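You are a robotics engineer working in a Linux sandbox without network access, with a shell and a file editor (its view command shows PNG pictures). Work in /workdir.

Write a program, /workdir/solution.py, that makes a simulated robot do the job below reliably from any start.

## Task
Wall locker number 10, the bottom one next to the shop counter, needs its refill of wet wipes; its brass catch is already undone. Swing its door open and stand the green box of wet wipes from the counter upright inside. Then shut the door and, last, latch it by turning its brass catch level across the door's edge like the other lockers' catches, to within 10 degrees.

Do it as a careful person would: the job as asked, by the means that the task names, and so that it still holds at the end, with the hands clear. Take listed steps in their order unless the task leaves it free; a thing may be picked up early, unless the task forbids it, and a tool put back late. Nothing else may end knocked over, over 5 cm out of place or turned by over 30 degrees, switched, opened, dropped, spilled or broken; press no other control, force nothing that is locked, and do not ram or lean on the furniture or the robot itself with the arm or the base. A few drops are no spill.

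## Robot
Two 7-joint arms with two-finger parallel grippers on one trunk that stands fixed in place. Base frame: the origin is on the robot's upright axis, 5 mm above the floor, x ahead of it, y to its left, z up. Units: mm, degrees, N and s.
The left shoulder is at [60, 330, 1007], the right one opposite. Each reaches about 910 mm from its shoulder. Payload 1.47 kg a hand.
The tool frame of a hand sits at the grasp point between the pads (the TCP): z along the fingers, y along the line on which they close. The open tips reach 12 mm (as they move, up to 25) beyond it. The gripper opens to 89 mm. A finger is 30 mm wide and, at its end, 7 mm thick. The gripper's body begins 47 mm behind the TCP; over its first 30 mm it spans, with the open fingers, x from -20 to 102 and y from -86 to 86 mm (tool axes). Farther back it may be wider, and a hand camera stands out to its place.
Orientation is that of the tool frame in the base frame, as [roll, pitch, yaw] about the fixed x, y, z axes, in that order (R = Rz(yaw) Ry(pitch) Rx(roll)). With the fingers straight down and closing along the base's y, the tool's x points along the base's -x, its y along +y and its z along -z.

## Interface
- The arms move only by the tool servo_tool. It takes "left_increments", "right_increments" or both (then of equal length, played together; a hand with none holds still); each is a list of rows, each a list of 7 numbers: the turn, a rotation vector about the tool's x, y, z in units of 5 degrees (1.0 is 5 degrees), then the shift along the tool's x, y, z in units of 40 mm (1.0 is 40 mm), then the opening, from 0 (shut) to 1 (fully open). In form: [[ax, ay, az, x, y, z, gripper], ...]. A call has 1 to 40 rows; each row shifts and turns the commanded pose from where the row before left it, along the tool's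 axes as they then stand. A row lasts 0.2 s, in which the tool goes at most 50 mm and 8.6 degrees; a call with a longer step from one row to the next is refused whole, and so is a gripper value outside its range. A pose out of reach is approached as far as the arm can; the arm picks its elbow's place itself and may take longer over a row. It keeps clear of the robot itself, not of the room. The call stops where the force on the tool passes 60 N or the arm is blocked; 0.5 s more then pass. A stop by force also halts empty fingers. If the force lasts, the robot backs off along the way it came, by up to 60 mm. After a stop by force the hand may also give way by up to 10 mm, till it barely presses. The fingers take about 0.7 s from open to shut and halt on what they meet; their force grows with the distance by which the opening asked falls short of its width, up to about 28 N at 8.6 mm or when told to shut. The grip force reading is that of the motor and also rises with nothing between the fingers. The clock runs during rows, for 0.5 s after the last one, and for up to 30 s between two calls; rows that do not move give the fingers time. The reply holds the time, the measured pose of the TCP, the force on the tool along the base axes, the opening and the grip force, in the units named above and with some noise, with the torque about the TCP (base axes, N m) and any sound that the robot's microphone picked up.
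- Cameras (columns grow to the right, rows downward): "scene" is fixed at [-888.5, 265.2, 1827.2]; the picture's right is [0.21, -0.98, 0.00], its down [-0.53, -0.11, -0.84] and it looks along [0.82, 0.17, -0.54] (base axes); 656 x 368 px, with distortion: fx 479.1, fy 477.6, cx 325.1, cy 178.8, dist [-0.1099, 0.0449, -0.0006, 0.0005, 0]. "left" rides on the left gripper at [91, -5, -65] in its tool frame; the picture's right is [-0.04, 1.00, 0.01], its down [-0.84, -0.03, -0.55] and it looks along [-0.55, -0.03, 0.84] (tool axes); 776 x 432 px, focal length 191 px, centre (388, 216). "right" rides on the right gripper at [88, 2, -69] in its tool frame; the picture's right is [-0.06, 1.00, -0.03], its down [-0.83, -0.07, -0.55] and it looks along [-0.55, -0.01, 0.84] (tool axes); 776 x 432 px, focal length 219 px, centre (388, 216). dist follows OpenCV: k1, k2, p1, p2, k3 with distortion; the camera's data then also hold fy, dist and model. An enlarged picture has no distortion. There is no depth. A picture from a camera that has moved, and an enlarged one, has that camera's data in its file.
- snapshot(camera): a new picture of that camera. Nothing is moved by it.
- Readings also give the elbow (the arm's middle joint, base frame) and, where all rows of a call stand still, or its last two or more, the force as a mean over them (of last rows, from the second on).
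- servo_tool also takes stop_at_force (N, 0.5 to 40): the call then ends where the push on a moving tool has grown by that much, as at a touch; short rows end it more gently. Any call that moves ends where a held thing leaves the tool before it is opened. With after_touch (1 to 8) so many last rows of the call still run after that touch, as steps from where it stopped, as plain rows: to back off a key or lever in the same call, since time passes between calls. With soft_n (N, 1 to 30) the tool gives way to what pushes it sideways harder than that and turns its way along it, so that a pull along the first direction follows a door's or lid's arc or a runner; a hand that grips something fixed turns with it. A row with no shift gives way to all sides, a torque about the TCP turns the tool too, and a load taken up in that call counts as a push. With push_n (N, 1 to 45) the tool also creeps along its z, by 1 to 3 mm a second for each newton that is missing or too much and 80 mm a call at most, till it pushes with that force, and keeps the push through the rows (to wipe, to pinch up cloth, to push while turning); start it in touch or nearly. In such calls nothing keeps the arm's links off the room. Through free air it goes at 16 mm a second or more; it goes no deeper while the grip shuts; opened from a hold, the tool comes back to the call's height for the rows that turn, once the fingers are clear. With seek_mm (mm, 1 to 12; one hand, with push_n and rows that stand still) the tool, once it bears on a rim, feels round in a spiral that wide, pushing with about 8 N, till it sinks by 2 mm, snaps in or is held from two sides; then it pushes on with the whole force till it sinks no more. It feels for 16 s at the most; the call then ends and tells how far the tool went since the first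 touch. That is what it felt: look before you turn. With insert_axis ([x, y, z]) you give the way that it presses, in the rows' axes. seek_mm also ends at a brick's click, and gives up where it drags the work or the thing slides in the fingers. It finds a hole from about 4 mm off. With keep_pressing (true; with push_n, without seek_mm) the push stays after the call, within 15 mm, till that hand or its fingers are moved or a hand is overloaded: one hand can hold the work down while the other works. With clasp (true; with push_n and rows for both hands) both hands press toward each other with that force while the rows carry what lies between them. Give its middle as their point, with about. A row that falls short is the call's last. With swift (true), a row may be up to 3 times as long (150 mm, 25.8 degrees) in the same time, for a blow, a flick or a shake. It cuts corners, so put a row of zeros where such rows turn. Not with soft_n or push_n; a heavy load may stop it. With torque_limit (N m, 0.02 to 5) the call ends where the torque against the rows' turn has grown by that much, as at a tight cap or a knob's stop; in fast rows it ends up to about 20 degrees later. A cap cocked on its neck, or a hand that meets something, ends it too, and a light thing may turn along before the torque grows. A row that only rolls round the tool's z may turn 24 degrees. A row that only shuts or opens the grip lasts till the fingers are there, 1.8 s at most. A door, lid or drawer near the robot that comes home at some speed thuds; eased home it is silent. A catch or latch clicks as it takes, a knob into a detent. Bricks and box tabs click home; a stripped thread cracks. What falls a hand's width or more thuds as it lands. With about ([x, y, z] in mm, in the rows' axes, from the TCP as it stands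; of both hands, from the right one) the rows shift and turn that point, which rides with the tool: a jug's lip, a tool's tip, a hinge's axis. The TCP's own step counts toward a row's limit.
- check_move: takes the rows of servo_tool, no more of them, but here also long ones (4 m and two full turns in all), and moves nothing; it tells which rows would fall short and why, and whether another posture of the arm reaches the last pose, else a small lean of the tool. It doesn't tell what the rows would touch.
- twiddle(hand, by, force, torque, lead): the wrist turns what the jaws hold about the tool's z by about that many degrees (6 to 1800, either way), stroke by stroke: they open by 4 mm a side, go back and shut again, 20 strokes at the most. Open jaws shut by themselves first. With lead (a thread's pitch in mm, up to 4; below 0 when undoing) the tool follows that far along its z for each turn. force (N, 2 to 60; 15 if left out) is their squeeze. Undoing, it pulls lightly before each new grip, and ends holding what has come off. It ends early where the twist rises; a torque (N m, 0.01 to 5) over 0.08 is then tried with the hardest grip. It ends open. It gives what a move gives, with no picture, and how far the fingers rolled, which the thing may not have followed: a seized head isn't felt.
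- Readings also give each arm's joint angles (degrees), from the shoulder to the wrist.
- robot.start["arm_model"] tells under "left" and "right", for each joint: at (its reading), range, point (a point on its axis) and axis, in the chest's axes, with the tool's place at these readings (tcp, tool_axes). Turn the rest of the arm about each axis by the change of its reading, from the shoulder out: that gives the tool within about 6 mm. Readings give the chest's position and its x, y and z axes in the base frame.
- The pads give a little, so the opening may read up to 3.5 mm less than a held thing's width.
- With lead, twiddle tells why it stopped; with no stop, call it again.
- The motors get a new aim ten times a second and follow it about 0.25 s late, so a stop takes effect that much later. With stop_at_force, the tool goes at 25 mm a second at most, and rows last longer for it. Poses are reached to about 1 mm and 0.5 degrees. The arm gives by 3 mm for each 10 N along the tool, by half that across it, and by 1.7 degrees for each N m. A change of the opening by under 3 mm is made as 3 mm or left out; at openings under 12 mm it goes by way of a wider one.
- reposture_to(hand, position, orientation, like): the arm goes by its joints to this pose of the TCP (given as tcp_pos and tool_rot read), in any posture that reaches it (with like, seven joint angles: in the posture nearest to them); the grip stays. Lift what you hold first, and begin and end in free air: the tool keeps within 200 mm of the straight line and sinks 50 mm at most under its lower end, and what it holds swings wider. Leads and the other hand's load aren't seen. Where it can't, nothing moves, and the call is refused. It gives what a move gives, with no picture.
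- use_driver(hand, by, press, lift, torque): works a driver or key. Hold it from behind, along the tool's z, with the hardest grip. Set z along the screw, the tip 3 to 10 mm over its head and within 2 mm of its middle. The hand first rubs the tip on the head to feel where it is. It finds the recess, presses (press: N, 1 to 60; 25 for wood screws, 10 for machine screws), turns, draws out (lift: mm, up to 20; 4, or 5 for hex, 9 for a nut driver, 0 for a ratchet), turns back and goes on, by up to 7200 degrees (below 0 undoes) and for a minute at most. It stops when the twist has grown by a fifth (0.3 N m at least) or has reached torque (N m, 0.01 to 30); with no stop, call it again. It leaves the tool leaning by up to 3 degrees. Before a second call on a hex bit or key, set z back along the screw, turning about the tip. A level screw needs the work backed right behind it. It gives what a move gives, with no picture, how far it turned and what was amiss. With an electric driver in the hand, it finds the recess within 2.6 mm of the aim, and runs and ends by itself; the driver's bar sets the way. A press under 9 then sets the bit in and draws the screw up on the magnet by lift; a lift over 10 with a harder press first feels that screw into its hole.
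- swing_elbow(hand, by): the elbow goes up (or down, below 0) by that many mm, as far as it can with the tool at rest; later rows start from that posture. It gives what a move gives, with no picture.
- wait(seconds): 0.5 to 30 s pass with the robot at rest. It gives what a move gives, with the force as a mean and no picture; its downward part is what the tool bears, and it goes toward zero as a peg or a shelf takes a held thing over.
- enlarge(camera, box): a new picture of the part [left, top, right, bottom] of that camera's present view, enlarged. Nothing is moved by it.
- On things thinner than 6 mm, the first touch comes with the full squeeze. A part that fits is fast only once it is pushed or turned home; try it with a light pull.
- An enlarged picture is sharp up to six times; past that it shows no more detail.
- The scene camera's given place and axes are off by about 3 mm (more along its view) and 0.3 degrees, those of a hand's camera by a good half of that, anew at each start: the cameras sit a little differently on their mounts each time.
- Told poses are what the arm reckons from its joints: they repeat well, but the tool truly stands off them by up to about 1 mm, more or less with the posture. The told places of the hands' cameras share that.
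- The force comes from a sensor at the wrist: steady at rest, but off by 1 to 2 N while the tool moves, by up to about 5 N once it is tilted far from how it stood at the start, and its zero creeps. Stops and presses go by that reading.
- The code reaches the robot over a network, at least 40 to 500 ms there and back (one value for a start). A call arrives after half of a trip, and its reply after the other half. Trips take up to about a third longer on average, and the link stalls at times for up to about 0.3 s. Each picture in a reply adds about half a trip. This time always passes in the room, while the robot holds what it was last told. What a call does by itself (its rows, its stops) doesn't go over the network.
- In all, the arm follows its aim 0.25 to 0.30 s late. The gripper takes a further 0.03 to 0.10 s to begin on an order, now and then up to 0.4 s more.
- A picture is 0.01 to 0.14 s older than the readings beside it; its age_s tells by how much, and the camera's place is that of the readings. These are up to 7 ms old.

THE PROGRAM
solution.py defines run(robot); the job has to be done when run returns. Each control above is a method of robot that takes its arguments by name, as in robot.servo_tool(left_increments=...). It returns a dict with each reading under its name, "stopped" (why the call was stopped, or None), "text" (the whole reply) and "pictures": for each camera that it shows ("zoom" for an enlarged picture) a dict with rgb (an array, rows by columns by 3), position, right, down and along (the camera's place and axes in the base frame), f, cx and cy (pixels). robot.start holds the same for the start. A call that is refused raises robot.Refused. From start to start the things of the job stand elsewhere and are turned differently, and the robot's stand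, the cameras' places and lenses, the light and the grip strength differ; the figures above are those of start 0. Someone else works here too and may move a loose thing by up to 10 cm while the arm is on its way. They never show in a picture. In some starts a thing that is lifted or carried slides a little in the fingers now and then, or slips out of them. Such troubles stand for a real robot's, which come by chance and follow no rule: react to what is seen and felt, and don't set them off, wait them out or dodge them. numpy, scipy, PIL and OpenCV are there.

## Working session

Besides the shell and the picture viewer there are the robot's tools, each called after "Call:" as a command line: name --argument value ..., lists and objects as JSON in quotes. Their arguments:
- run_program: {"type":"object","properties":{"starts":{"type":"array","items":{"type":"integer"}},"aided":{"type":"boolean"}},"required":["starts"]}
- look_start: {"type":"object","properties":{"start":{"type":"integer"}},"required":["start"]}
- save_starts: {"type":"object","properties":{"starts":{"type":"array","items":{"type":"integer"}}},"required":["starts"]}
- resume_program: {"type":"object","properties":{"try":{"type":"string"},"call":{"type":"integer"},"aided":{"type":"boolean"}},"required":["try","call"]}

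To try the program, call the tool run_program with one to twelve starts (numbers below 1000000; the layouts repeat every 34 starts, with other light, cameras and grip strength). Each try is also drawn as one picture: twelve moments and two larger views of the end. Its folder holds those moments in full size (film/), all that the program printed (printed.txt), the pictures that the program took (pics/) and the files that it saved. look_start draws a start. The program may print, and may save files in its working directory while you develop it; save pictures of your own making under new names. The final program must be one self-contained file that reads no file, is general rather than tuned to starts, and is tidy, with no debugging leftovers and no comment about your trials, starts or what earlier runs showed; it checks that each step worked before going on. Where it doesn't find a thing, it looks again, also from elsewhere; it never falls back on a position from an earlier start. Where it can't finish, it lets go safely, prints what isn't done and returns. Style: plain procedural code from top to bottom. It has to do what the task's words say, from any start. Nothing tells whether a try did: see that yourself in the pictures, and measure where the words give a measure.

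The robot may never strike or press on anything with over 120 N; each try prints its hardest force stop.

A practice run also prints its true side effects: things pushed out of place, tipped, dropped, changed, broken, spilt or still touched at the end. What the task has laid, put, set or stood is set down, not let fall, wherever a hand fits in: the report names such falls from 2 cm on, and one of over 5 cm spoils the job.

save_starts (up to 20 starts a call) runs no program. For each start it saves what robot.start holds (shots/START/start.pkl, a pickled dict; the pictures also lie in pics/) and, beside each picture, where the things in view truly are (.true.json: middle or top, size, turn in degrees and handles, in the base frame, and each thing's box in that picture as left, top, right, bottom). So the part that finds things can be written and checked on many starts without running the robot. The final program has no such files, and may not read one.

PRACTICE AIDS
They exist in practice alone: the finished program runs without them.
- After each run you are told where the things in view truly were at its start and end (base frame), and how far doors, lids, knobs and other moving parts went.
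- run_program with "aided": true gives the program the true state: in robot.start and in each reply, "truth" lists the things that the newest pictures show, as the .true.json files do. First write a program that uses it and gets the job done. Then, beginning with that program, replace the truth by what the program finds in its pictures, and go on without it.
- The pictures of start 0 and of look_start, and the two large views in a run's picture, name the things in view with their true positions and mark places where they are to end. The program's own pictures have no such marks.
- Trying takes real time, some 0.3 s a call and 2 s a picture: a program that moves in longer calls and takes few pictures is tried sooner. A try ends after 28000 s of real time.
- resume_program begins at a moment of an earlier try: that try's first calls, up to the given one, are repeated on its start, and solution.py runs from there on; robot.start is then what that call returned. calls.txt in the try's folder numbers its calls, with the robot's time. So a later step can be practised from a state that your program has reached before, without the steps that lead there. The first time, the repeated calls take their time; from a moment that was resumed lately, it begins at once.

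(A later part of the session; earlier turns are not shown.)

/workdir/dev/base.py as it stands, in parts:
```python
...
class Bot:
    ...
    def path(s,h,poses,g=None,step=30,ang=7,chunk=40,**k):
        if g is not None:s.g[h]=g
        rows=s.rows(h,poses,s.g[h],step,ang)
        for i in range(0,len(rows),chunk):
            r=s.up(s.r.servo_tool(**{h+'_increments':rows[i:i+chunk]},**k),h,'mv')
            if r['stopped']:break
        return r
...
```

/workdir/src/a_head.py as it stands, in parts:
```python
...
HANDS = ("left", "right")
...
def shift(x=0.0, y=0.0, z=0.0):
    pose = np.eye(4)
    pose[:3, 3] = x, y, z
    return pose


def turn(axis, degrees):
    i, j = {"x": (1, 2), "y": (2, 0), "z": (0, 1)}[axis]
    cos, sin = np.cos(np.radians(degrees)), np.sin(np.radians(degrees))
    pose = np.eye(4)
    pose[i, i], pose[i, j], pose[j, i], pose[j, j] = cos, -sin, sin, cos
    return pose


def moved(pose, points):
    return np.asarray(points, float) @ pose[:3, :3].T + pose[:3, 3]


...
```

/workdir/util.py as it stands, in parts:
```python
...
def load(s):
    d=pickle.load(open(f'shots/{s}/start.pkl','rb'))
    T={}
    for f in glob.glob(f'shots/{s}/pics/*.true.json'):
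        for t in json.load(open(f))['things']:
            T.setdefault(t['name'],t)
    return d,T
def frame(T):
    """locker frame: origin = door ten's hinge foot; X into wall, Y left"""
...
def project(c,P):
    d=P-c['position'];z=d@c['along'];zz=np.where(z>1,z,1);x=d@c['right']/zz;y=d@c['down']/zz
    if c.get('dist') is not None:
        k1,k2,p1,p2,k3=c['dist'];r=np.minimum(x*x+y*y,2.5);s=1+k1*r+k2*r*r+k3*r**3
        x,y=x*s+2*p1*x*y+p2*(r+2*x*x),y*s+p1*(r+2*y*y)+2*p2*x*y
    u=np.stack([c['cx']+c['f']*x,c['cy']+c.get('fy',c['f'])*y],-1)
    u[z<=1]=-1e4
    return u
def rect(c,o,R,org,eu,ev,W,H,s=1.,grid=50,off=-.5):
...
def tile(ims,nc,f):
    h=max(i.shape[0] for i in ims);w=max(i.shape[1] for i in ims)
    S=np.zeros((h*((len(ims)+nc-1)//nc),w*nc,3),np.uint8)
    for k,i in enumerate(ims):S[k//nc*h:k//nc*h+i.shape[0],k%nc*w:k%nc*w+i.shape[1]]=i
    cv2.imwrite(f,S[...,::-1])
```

View /workdir/pics/sc0.png

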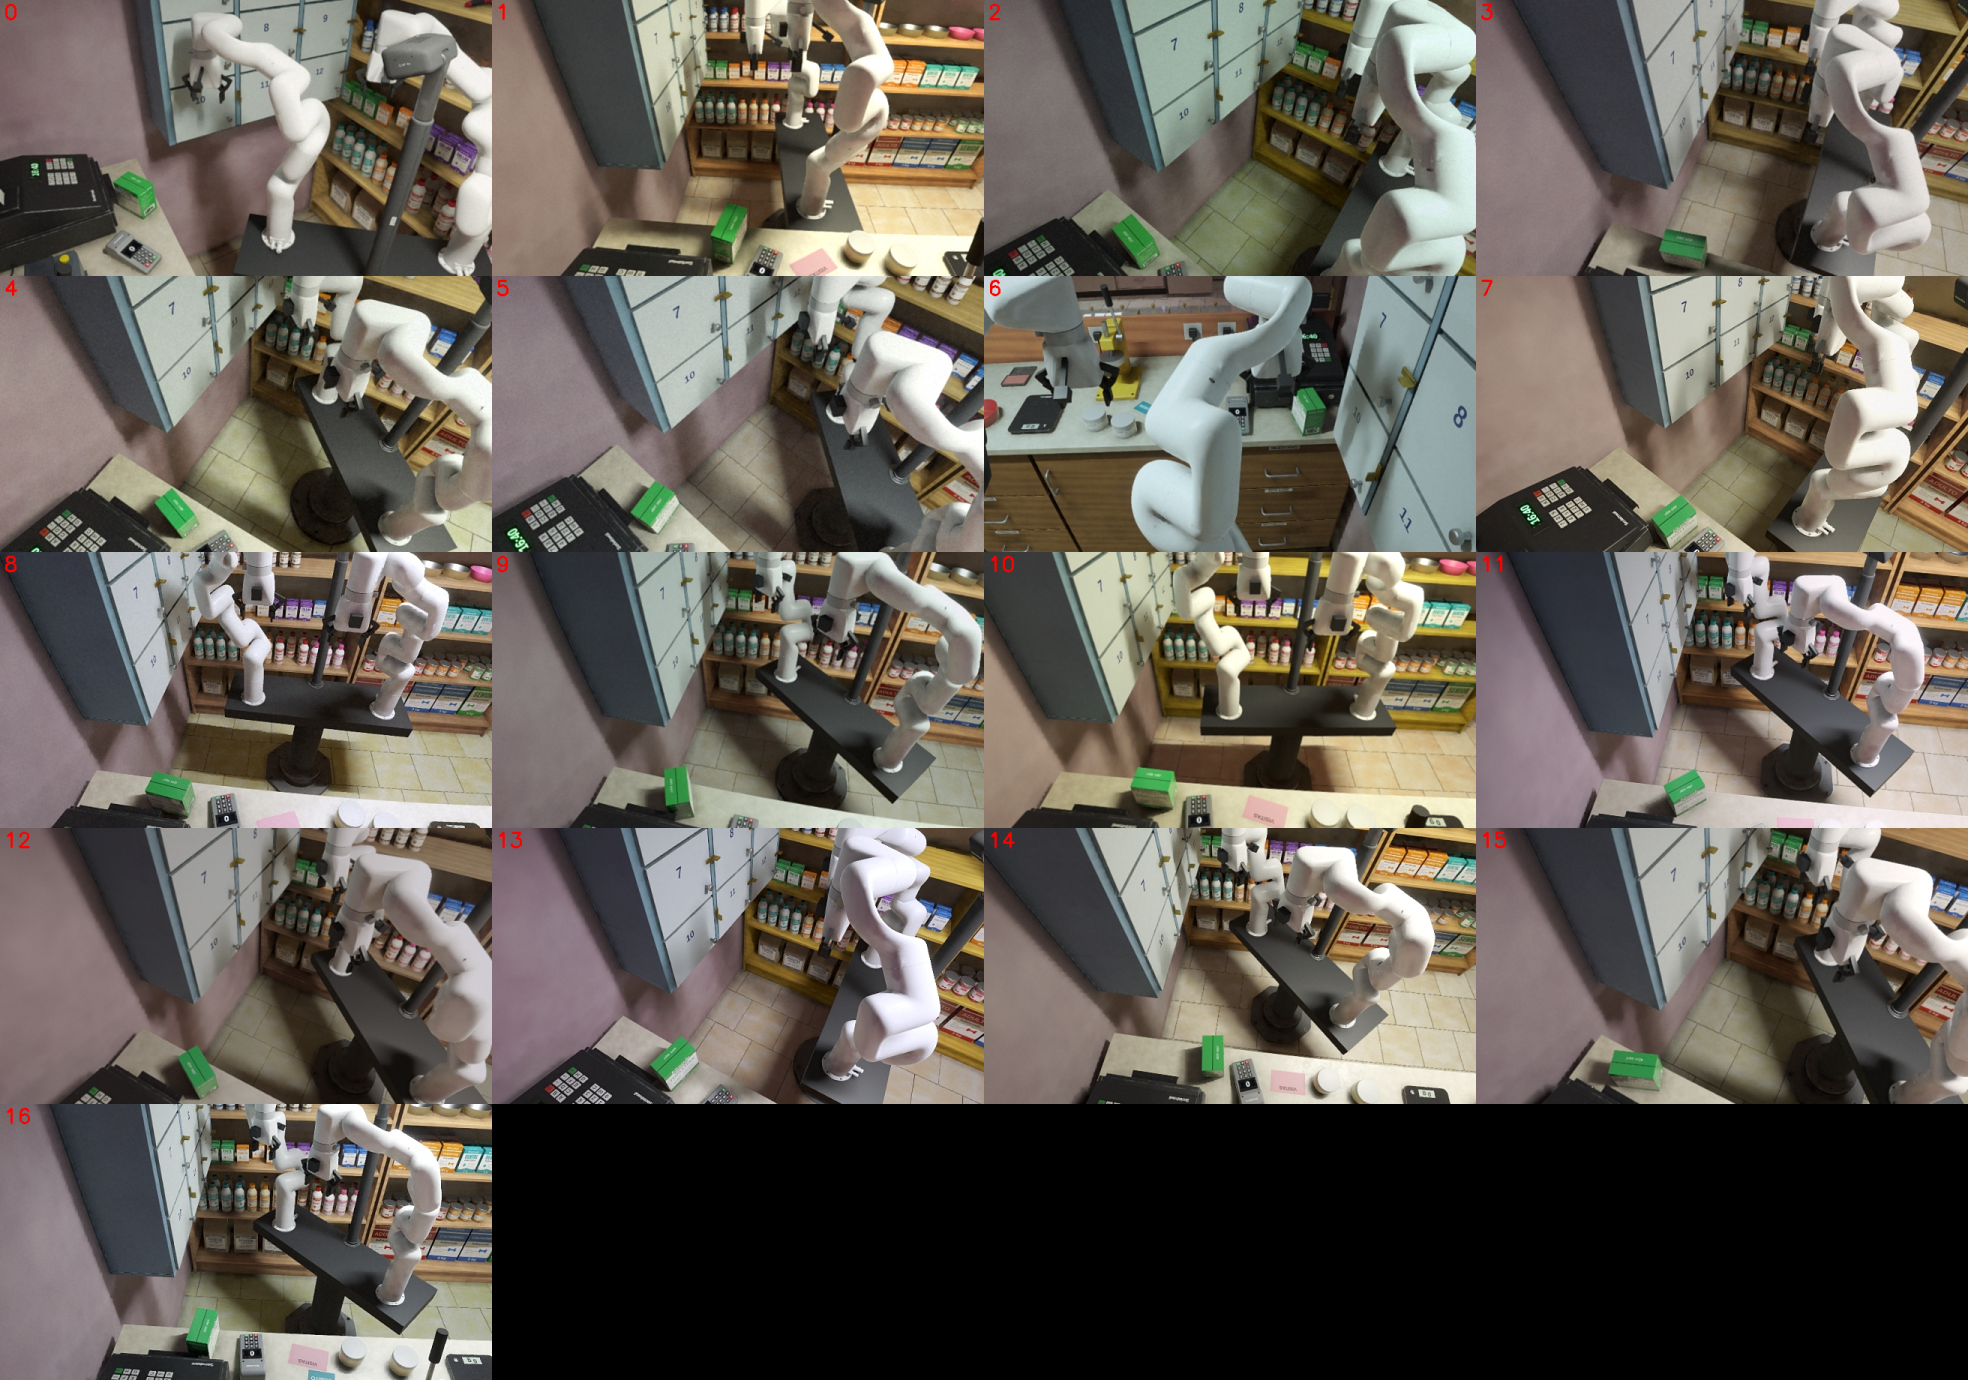

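```bash
cd /workdir && python -c "
from util import *
ims=[]
for s in (0,1,4,6,8,9):
    d,T=load(s)
    for h in ('left','right'):
        im=d['pictures'][h]['rgb'].copy();cv2.putText(im,str(s)+h,(5,25),0,.9,(255,0,0),2);ims.append(cv2.resize(im,None,fx=.62,fy=.62,interpolation=cv2.INTER_AREA))
tile(ims,4,f'pics/hs.png')
for s in range(34):
    d,T=load(s);o,R,yaw=frame(T)
    print(s,round(yaw),o,d['left_tcp_pos'],np.round(d['left_tool_rot']),d['right_tcp_pos'],np.round(d['right_tool_rot']),np.round((d['pictures']['scene']['position']-o)@R))
"
```

```text
0 41 [ 203.09089307  766.88708814 1031.        ] [152.9, 608.4, 1271.1] [-180.    0. -180.] [318.2, 34.8, 1270.2] [180.   0. 180.] [-1155.   330.   796.]
1 -2 [ 622.85362464  377.39581575 1028.        ] [194.2, 255.4, 1354.0] [ 180.   -0. -180.] [318.0, 36.9, 1267.9] [-180.    0.  180.] [-312.  678.  627.]
2 -2 [ 703.72541996  444.5664257  1034.        ] [219.5, 233.4, 1342.0] [-180.   -0. -180.] [320.5, -6.6, 1273.5] [180.   0. 180.] [-542.  359.  789.]
3 6 [ 608.68192053  486.00587881 1034.        ] [257.5, 295.6, 1274.1] [-180.    0.  180.] [318.6, 32.1, 1273.9] [-180.    0.  180.] [-283.  421.  836.]
4 -45 [ 765.80319191 -135.65928225 1030.        ] [316.2, 51.9, 1270.6] [ 180.    0. -180.] [322.6, -222.7, 1270.5] [180.   0. 180.] [-475.  343.  855.]
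5 -47 [ 777.24897423 -139.57412127 1042.        ] [314.4, 62.5, 1282.3] [180.   0. 180.] [320.6, -224.5, 1282.2] [-180.    0. -180.] [-526.  257.  875.]
6 -92 [ 422.27571098 -648.19177223 1036.        ] [318.7, -31.1, 1276.0] [-180.    0. -180.] [319.3, -437.0, 1275.6] [180.   0. 180.] [-328. -746.  707.]
7 3 [ 612.54981376  488.63862152 1036.        ] [223.6, 230.6, 1340.5] [ 180.   -0. -180.] [318.6, 30.0, 1274.7] [-180.   -0.  180.] [-567.  451.  718.]
8 -88 [ 523.00215673 -628.67544182 1043.        ] [320.1, -11.2, 1282.3] [ 180.    0. -180.] [249.4, -302.5, 1309.5] [-180.   -0.  180.] [-390.  597.  714.]
9 -46 [ 771.14337444 -152.34294632 1028.        ] [313.0, 66.6, 1268.0] [-180.   -0. -180.] [297.5, -254.4, 1267.3] [-180.    0.  180.] [-349.  556.  744.]
10 -94 [ 379.30195793 -703.11492146 1039.        ] [317.5, -44.4, 1278.8] [-180.    0. -180.] [187.8, -259.0, 1322.4] [ 180.    0. -180.] [-412.  627.  692.]
11 -46 [ 759.30013523 -146.76435427 1037.        ] [316.7, 51.3, 1276.5] [ 180.    0. -180.] [288.1, -265.1, 1277.1] [180.   0. 180.] [-339.  721. 1055.]
12 -45 [ 785.11176723 -138.85411023 1045.        ] [390.8, 16.2, 1284.3] [ 180.    0. -180.] [289.9, -262.3, 1285.5] [180.   0. 180.] [-416.  413.  811.]
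13 0 [ 683.83792984  482.19482621 1030.        ] [251.7, 299.9, 1313.1] [180.   0. 180.] [320.6, 6.0, 1269.8] [-180.    0.  180.] [-478.  411.  810.]
14 -42 [ 717.33673492 -109.3550679  1039.        ] [313.3, 67.1, 1279.3] [180.   0. 180.] [299.5, -252.5, 1279.2] [180.   0. 180.] [-292.  419.  877.]
15 -41 [ 795.95167635  -78.96876072 1038.        ] [388.9, 45.0, 1277.9] [-180.    0. -180.] [329.4, -213.3, 1278.2] [180.   0. 180.] [-359.  388.  881.]
16 -45 [ 797.98318051 -152.80336248 1040.        ] [317.1, 45.9, 1279.8] [-180.    0. -180.] [290.5, -262.9, 1279.0] [ 180.    0. -180.] [-306.  864.  920.]
17 -5 [ 688.93225985  435.03852868 1031.        ] [341.5, 435.5, 1271.2] [-180.    0. -180.] [319.2, 29.8, 1269.8] [-180.   -0.  180.] [-392.  424.  843.]
18 -41 [ 661.90533406 -106.14748877 1035.        ] [391.9, 8.1, 1274.6] [ 180.    0. -180.] [319.6, -226.3, 1275.6] [-180.    0.  180.] [-360.  493.  818.]
19 4 [ 624.86050124  474.66005563 1030.        ] [217.3, 235.5, 1317.2] [-180.    0.  180.] [317.2, 45.1, 1269.4] [ 180.    0. -180.] [-370.  616.  607.]
20 -84 [ 562.41041775 -581.55327246 1036.        ] [319.3, -26.1, 1275.0] [-180.   -0.  180.] [336.2, -364.7, 1275.5] [180.   0. 180.] [-197.  450.  858.]
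21 -46 [ 724.58899341  -80.65156343 1034.        ] [312.2, 72.1, 1305.5] [-180.    0.  180.] [330.4, -209.5, 1273.3] [-180.    0. -180.] [-402. 1344.  935.]
22 -3 [ 742.34665375  387.01431061 1044.        ] [234.3, 218.3, 1327.9] [ 180.    0. -180.] [391.3, -12.8, 1284.1] [ 180.    0. -180.] [-296.  416.  850.]
23 5 [ 578.57903872  540.40843703 1029.        ] [180.9, 265.3, 1348.3] [180.   0. 180.] [320.3, 5.0, 1268.9] [-180.    0.  180.] [-322.  504.  724.]
24 -87 [ 526.7689051 -662.9785142 1042.       ] [320.3, -8.9, 1281.4] [ 180.    0. -180.] [223.1, -321.7, 1313.1] [-180.    0.  180.] [-432.  525.  813.]
25 -46 [ 635.35318808 -138.49466618 1043.        ] [315.2, 57.6, 1283.0] [180.   0. 180.] [325.1, -218.9, 1282.9] [180.   0. 180.] [-503.  567.  744.]
26 -41 [ 798.84354319  -73.87597921 1033.        ] [306.7, 92.5, 1272.6] [-180.    0.  180.] [344.8, -185.5, 1273.1] [180.   0. 180.] [-548.  503. 1125.]
27 -48 [ 812.06135751 -193.87489776 1045.        ] [390.8, 19.3, 1284.6] [ 180.    0. -180.] [246.3, -204.7, 1330.7] [-180.    0. -180.] [-46. 560. 825.]
28 -40 [ 645.09702093  -71.46029675 1036.        ] [389.5, 39.9, 1276.8] [-180.    0.  180.] [323.8, -220.3, 1275.5] [-180.    0.  180.] [-396.  551.  783.]
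29 2 [ 626.94115428  449.41553493 1046.        ] [192.3, 256.4, 1353.7] [180.   0. 180.] [318.4, 34.7, 1285.5] [ 180.    0. -180.] [-408.  511.  763.]
30 -4 [ 629.6841086   380.00817634 1045.        ] [273.5, 280.3, 1284.8] [-180.    0.  180.] [319.0, 30.9, 1284.9] [180.   0. 180.] [-242.  753. 1109.]
31 -45 [ 649.10043622 -152.85642193 1041.        ] [317.5, 41.9, 1312.4] [-180.    0.  180.] [292.0, -260.3, 1281.5] [-180.    0. -180.] [-453.  617.  642.]
32 -40 [ 643.10603992  -63.73220348 1028.        ] [388.4, 51.7, 1268.5] [ 180.    0. -180.] [276.2, -160.4, 1298.9] [ 180.   -0. -180.] [-284.  535.  798.]
33 -43 [ 783.04166801  -69.48519992 1044.        ] [387.7, 54.8, 1284.1] [ 180.    0. -180.] [274.8, -164.0, 1283.6] [180.  -0. 180.] [-618.  575. 1087.]
```

View /workdir/pics/hs.png

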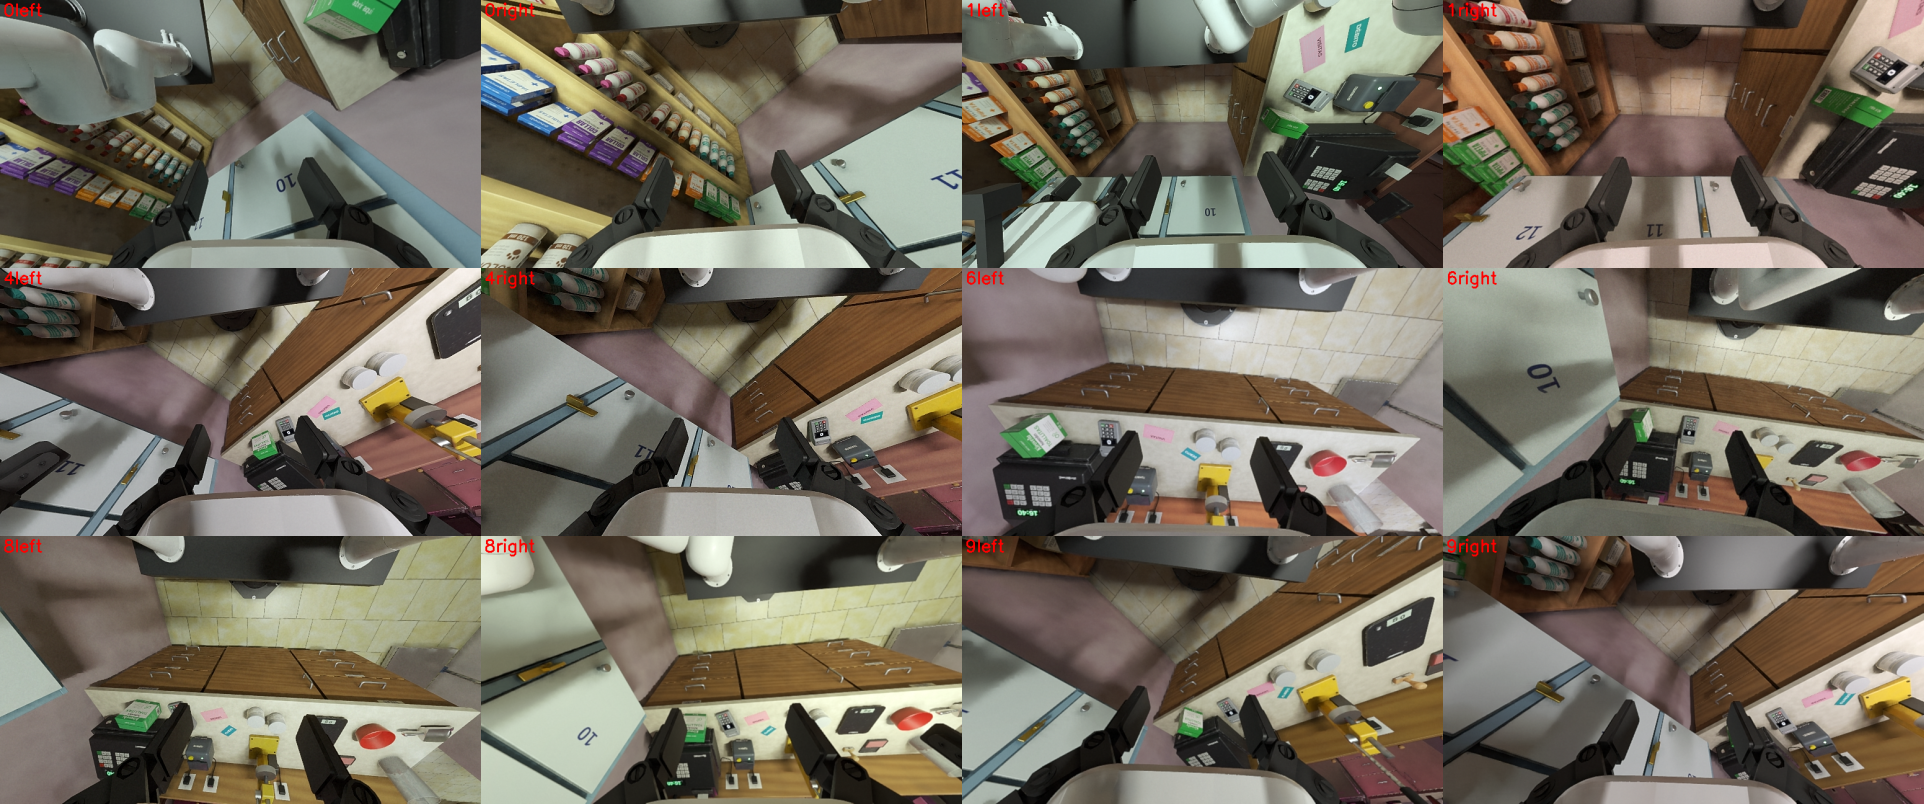

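```bash
cd /workdir && python -c "
from util import *
print(cv2.__version__, hasattr(cv2,'createLineSegmentDetector'))
import scipy;print(scipy.__version__)
for run in ('018_start12','018_start10'):
    ims=[]
    for f in sorted(glob.glob(f'runs/{run}/c*.pkl'))[1:]:
        d=pickle.load(open(f,'rb'))
        for h,p in d['pictures'].items():
            if h=='scene':continue
            im=p['rgb'].copy();cv2.putText(im,f[-8:-4]+h,(5,25),0,.9,(255,0,0),2);ims.append(cv2.resize(im,None,fx=.62,fy=.62,interpolation=cv2.INTER_AREA))
    tile(ims,4,f'pics/{run}.png')
print({k:(v if k!='rgb' else v.shape) for k,v in p.items()})
"
```

```text
4.12.0 True
1.16.1
{'position': array([  43.7, -528.4, 1173. ]), 'right': array([-0.0898, -0.0449, -0.9949]), 'down': array([ 0.8983,  0.4279, -0.1004]), 'along': array([ 0.4302, -0.9027,  0.002 ]), 'f': 178.8, 'cx': 388.0, 'cy': 216.0, 'age_s': 0.039, 'rgb': (432, 776, 3)}
```

View /workdir/pics/018_start12.png

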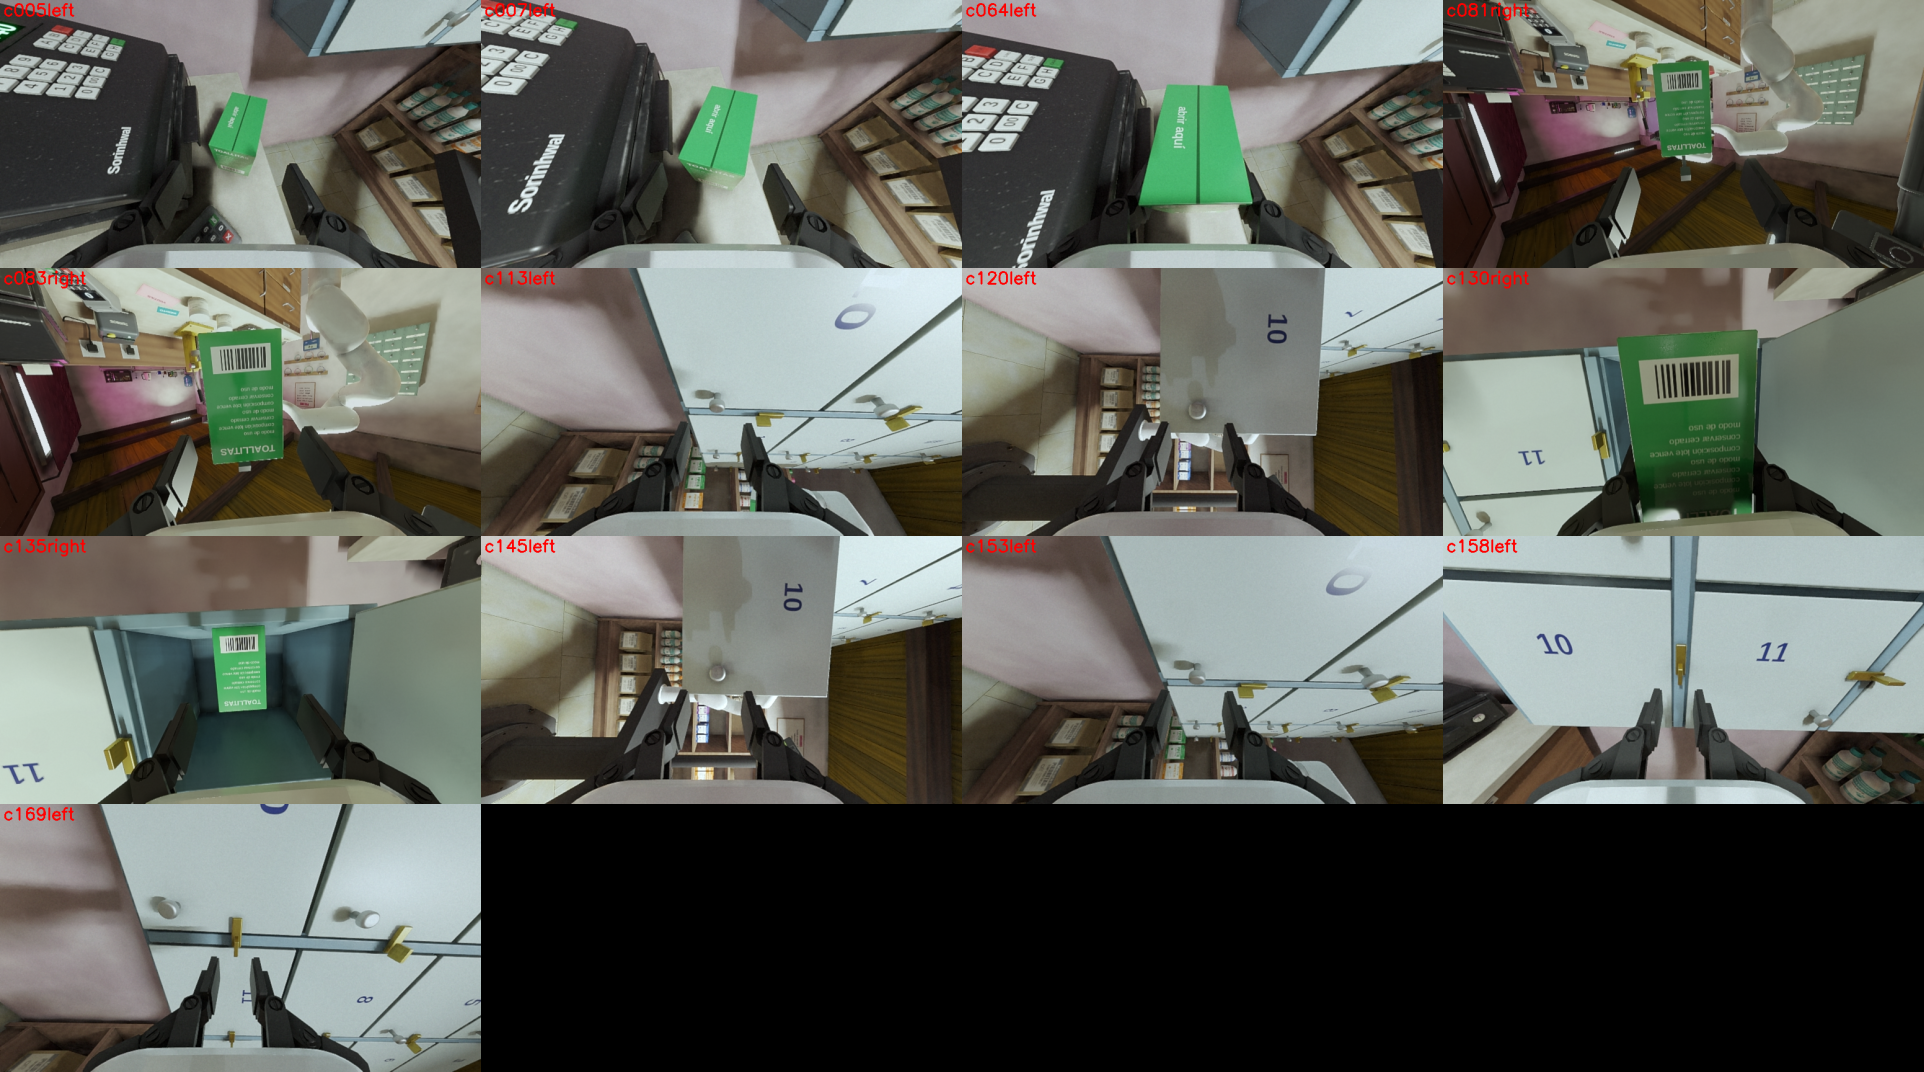

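```bash
cd /workdir && cat > dev/ds.py <<'EOF'
import sys;sys.path.insert(0,'/workdir')
from util import *
import os
def items(pat='runs/0*'):
    for r in sorted(glob.glob(pat)):
        if not os.path.exists(r+'/site.npy'):continue
        S=np.load(r+'/site.npy')
        for f in sorted(glob.glob(r+'/c[0-9]*.pkl')):
            if f.endswith('c000.pkl'):continue
            d=pickle.load(open(f,'rb'))
            for h,p in d['pictures'].items():
                yield f[5:-4]+h[0],S,h,p,d
def tr(d,key):
    for t in d.get('truth',[]):
        if key in t['name']:return t
EOF
python -c "
import sys;sys.path.insert(0,'dev')
from ds import *
ims=[]
n=0
for name,S,h,p,d in items():
    n+=1
    if name in ('018_start12/c158l','018_start12/c169l','018_start12/c113l','018_start10/c142r'):
        ims.append(rect(p,S[:3,3],S[:3,:3],(-.5,50,300),(0,-1,0),(0,0,-1),400,350,2.2))
print(n);tile(ims,2,'pics/r.png')
"
```

```text
377
```

View /workdir/pics/r.png

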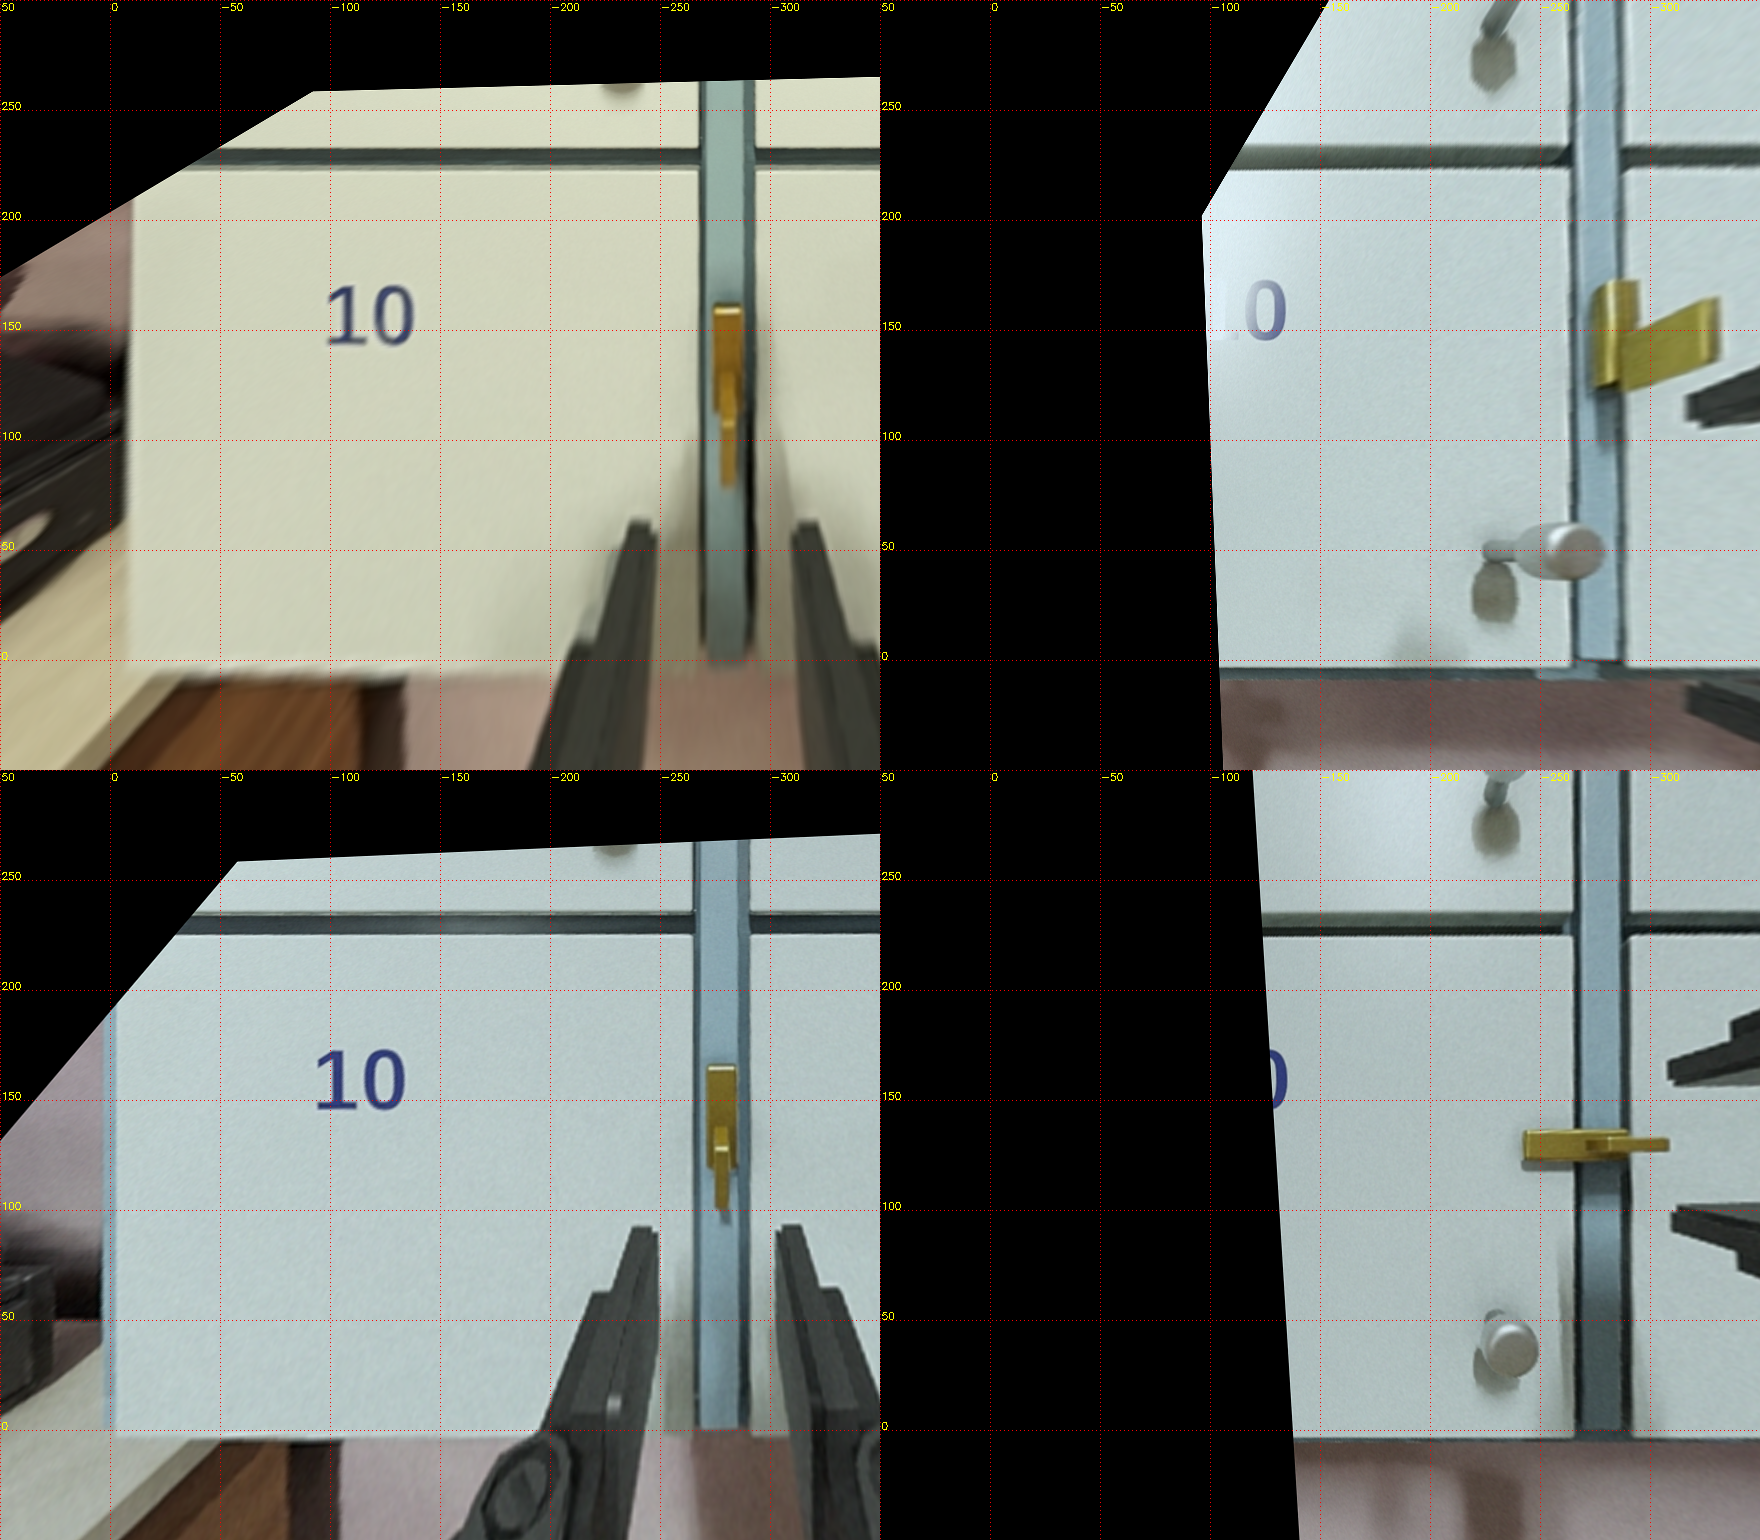

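```bash
cd /workdir && python -c "
import sys;sys.path.insert(0,'dev')
from ds import *
import collections
C=collections.Counter()
ss=sorted(int(s) for s in os.listdir('shots'))
for s in ss:
    d,T=load(s)
    for h,p in d['pictures'].items():C[h,p['rgb'].shape,p.get('model'),p.get('dist') is not None]+=1
print(C)
exec(open('src/a_head.py').read())
ims=[]
for s in ss:
    d,T=load(s);B=T['wet wipes box'];P=shift(*B['centre'])@turn('z',B['yaw']);L,t,H=B['size']
    best=None
    for h,p in d['pictures'].items():
        e=moved(np.linalg.inv(P),p['position']);q=abs(e[1])/np.linalg.norm(e)**2*p['f']
        u=project(p,P[None,:3,3])[0]
        if 20<u[0]<p['rgb'].shape[1]-20 and 20<u[1]<p['rgb'].shape[0]-20 and(best is None or q>best[0]):best=(q,p,np.sign(e[1]))
    if best[0]>.2:ims.append(rect(best[1],P[:3,3],P[:3,:3],(-.6*L,best[2]*t/2,.6*H),(L/100,0,0),(0,0,-H/100),120,120,1.8,grid=0))
tile(ims,8,'pics/r.png')
ims=[]
for s in ss[:12]:
    d,T=load(s);ims.append(cv2.resize(d['pictures']['left']['rgb'][200:,150:630],None,fx=1,fy=1))
tile(ims,4,'pics/f.png')
"
```

```text
Counter({('scene', (368, 656, 3), 'radial', True): 52, ('right', (432, 776, 3), None, False): 52, ('left', (432, 776, 3), None, False): 52})
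```

View /workdir/pics/r.png

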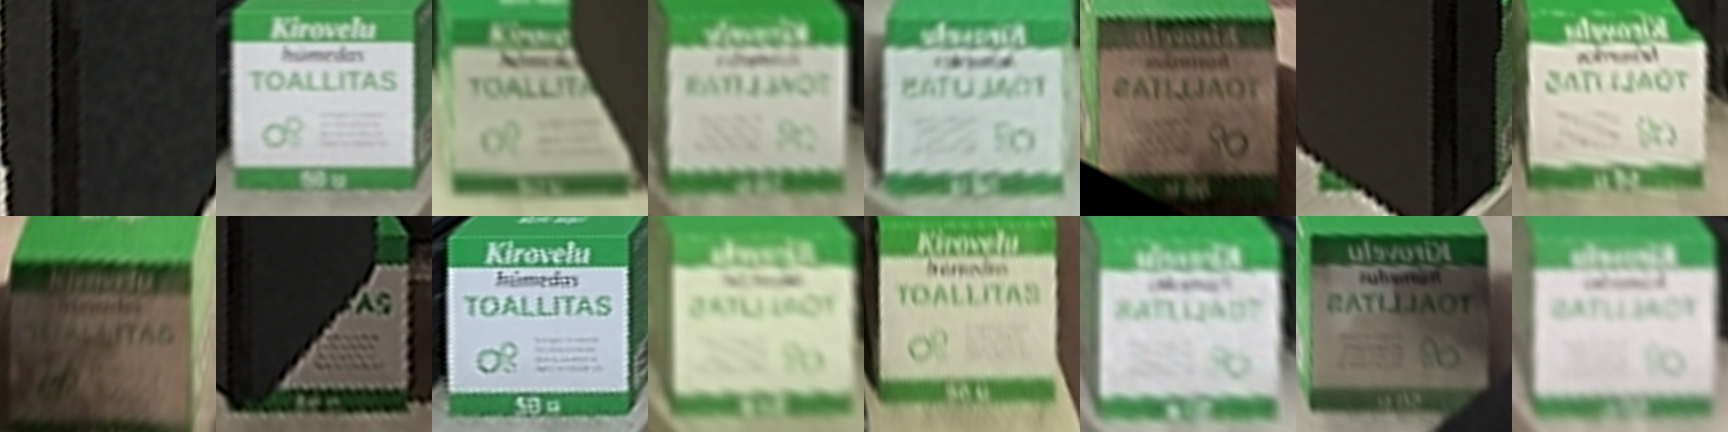

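View /workdir/pics/f.png

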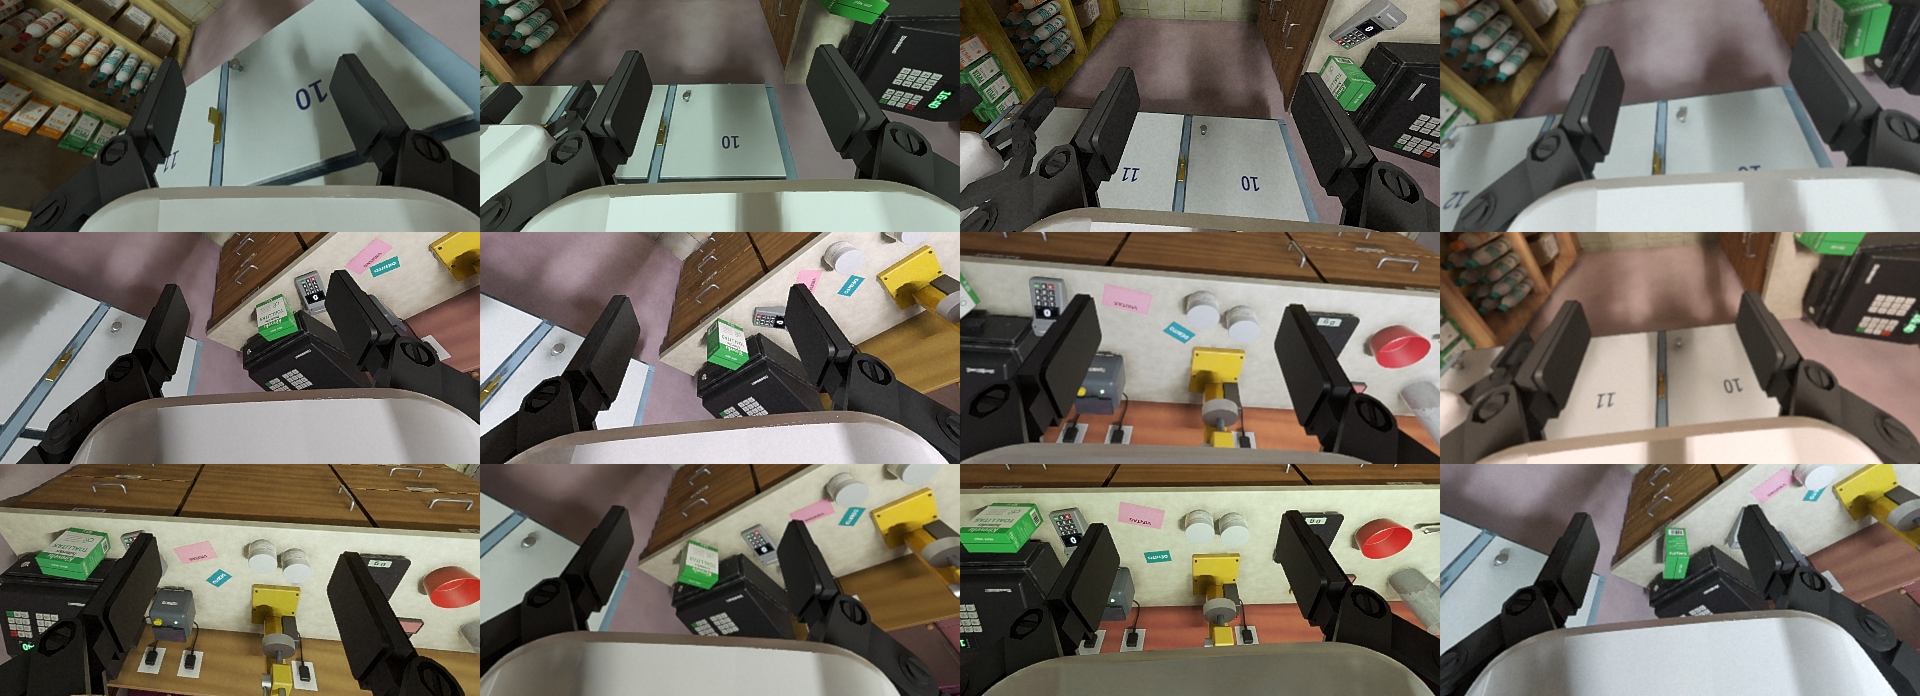

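```bash
cd /workdir && python -c "
import sys;sys.path.insert(0,'dev')
from ds import *
exec(open('src/a_head.py').read())
ss=sorted(int(s) for s in os.listdir('shots'))
A=[[],[],[],[]];W=[];E=[]
for s in ss:
    d,T=load(s)
    for h in HANDS:
        p=d['pictures'][h];R=Rotation.from_euler('xyz',d[h+'_tool_rot'],True).as_matrix();o=np.array(d[h+'_tcp_pos']);w=d[h+'_gripper_width'];W.append(w);E.append((p['position']-o)@R)
        for k,sg in enumerate((1,-1)):
            A[k].append(rect(p,o,R,(30,sg*w/2,-50),(0,0,1),(-1,0,0),80,70,9,grid=10))
        A[2].append(rect(p,o,R,(15,-70,30),(0,1,0),(0,0,-1),140,100,6,grid=10))
        A[3].append(rect(p,o,R,(60,-70,-47),(0,1,0),(-1,0,0),140,100,6,grid=10))
print(set(W),np.mean(E,0),np.std(E,0))
tile([(255*(np.mean(a,0)/255)**.6).astype(np.uint8) for a in A],2,'pics/r.png')
"
```

```text
{88.8, 89.0, 88.7, 88.9} [ 87.13183043   0.6424262  -66.92511621] [3.0299784  3.43104603 2.02322667]
```

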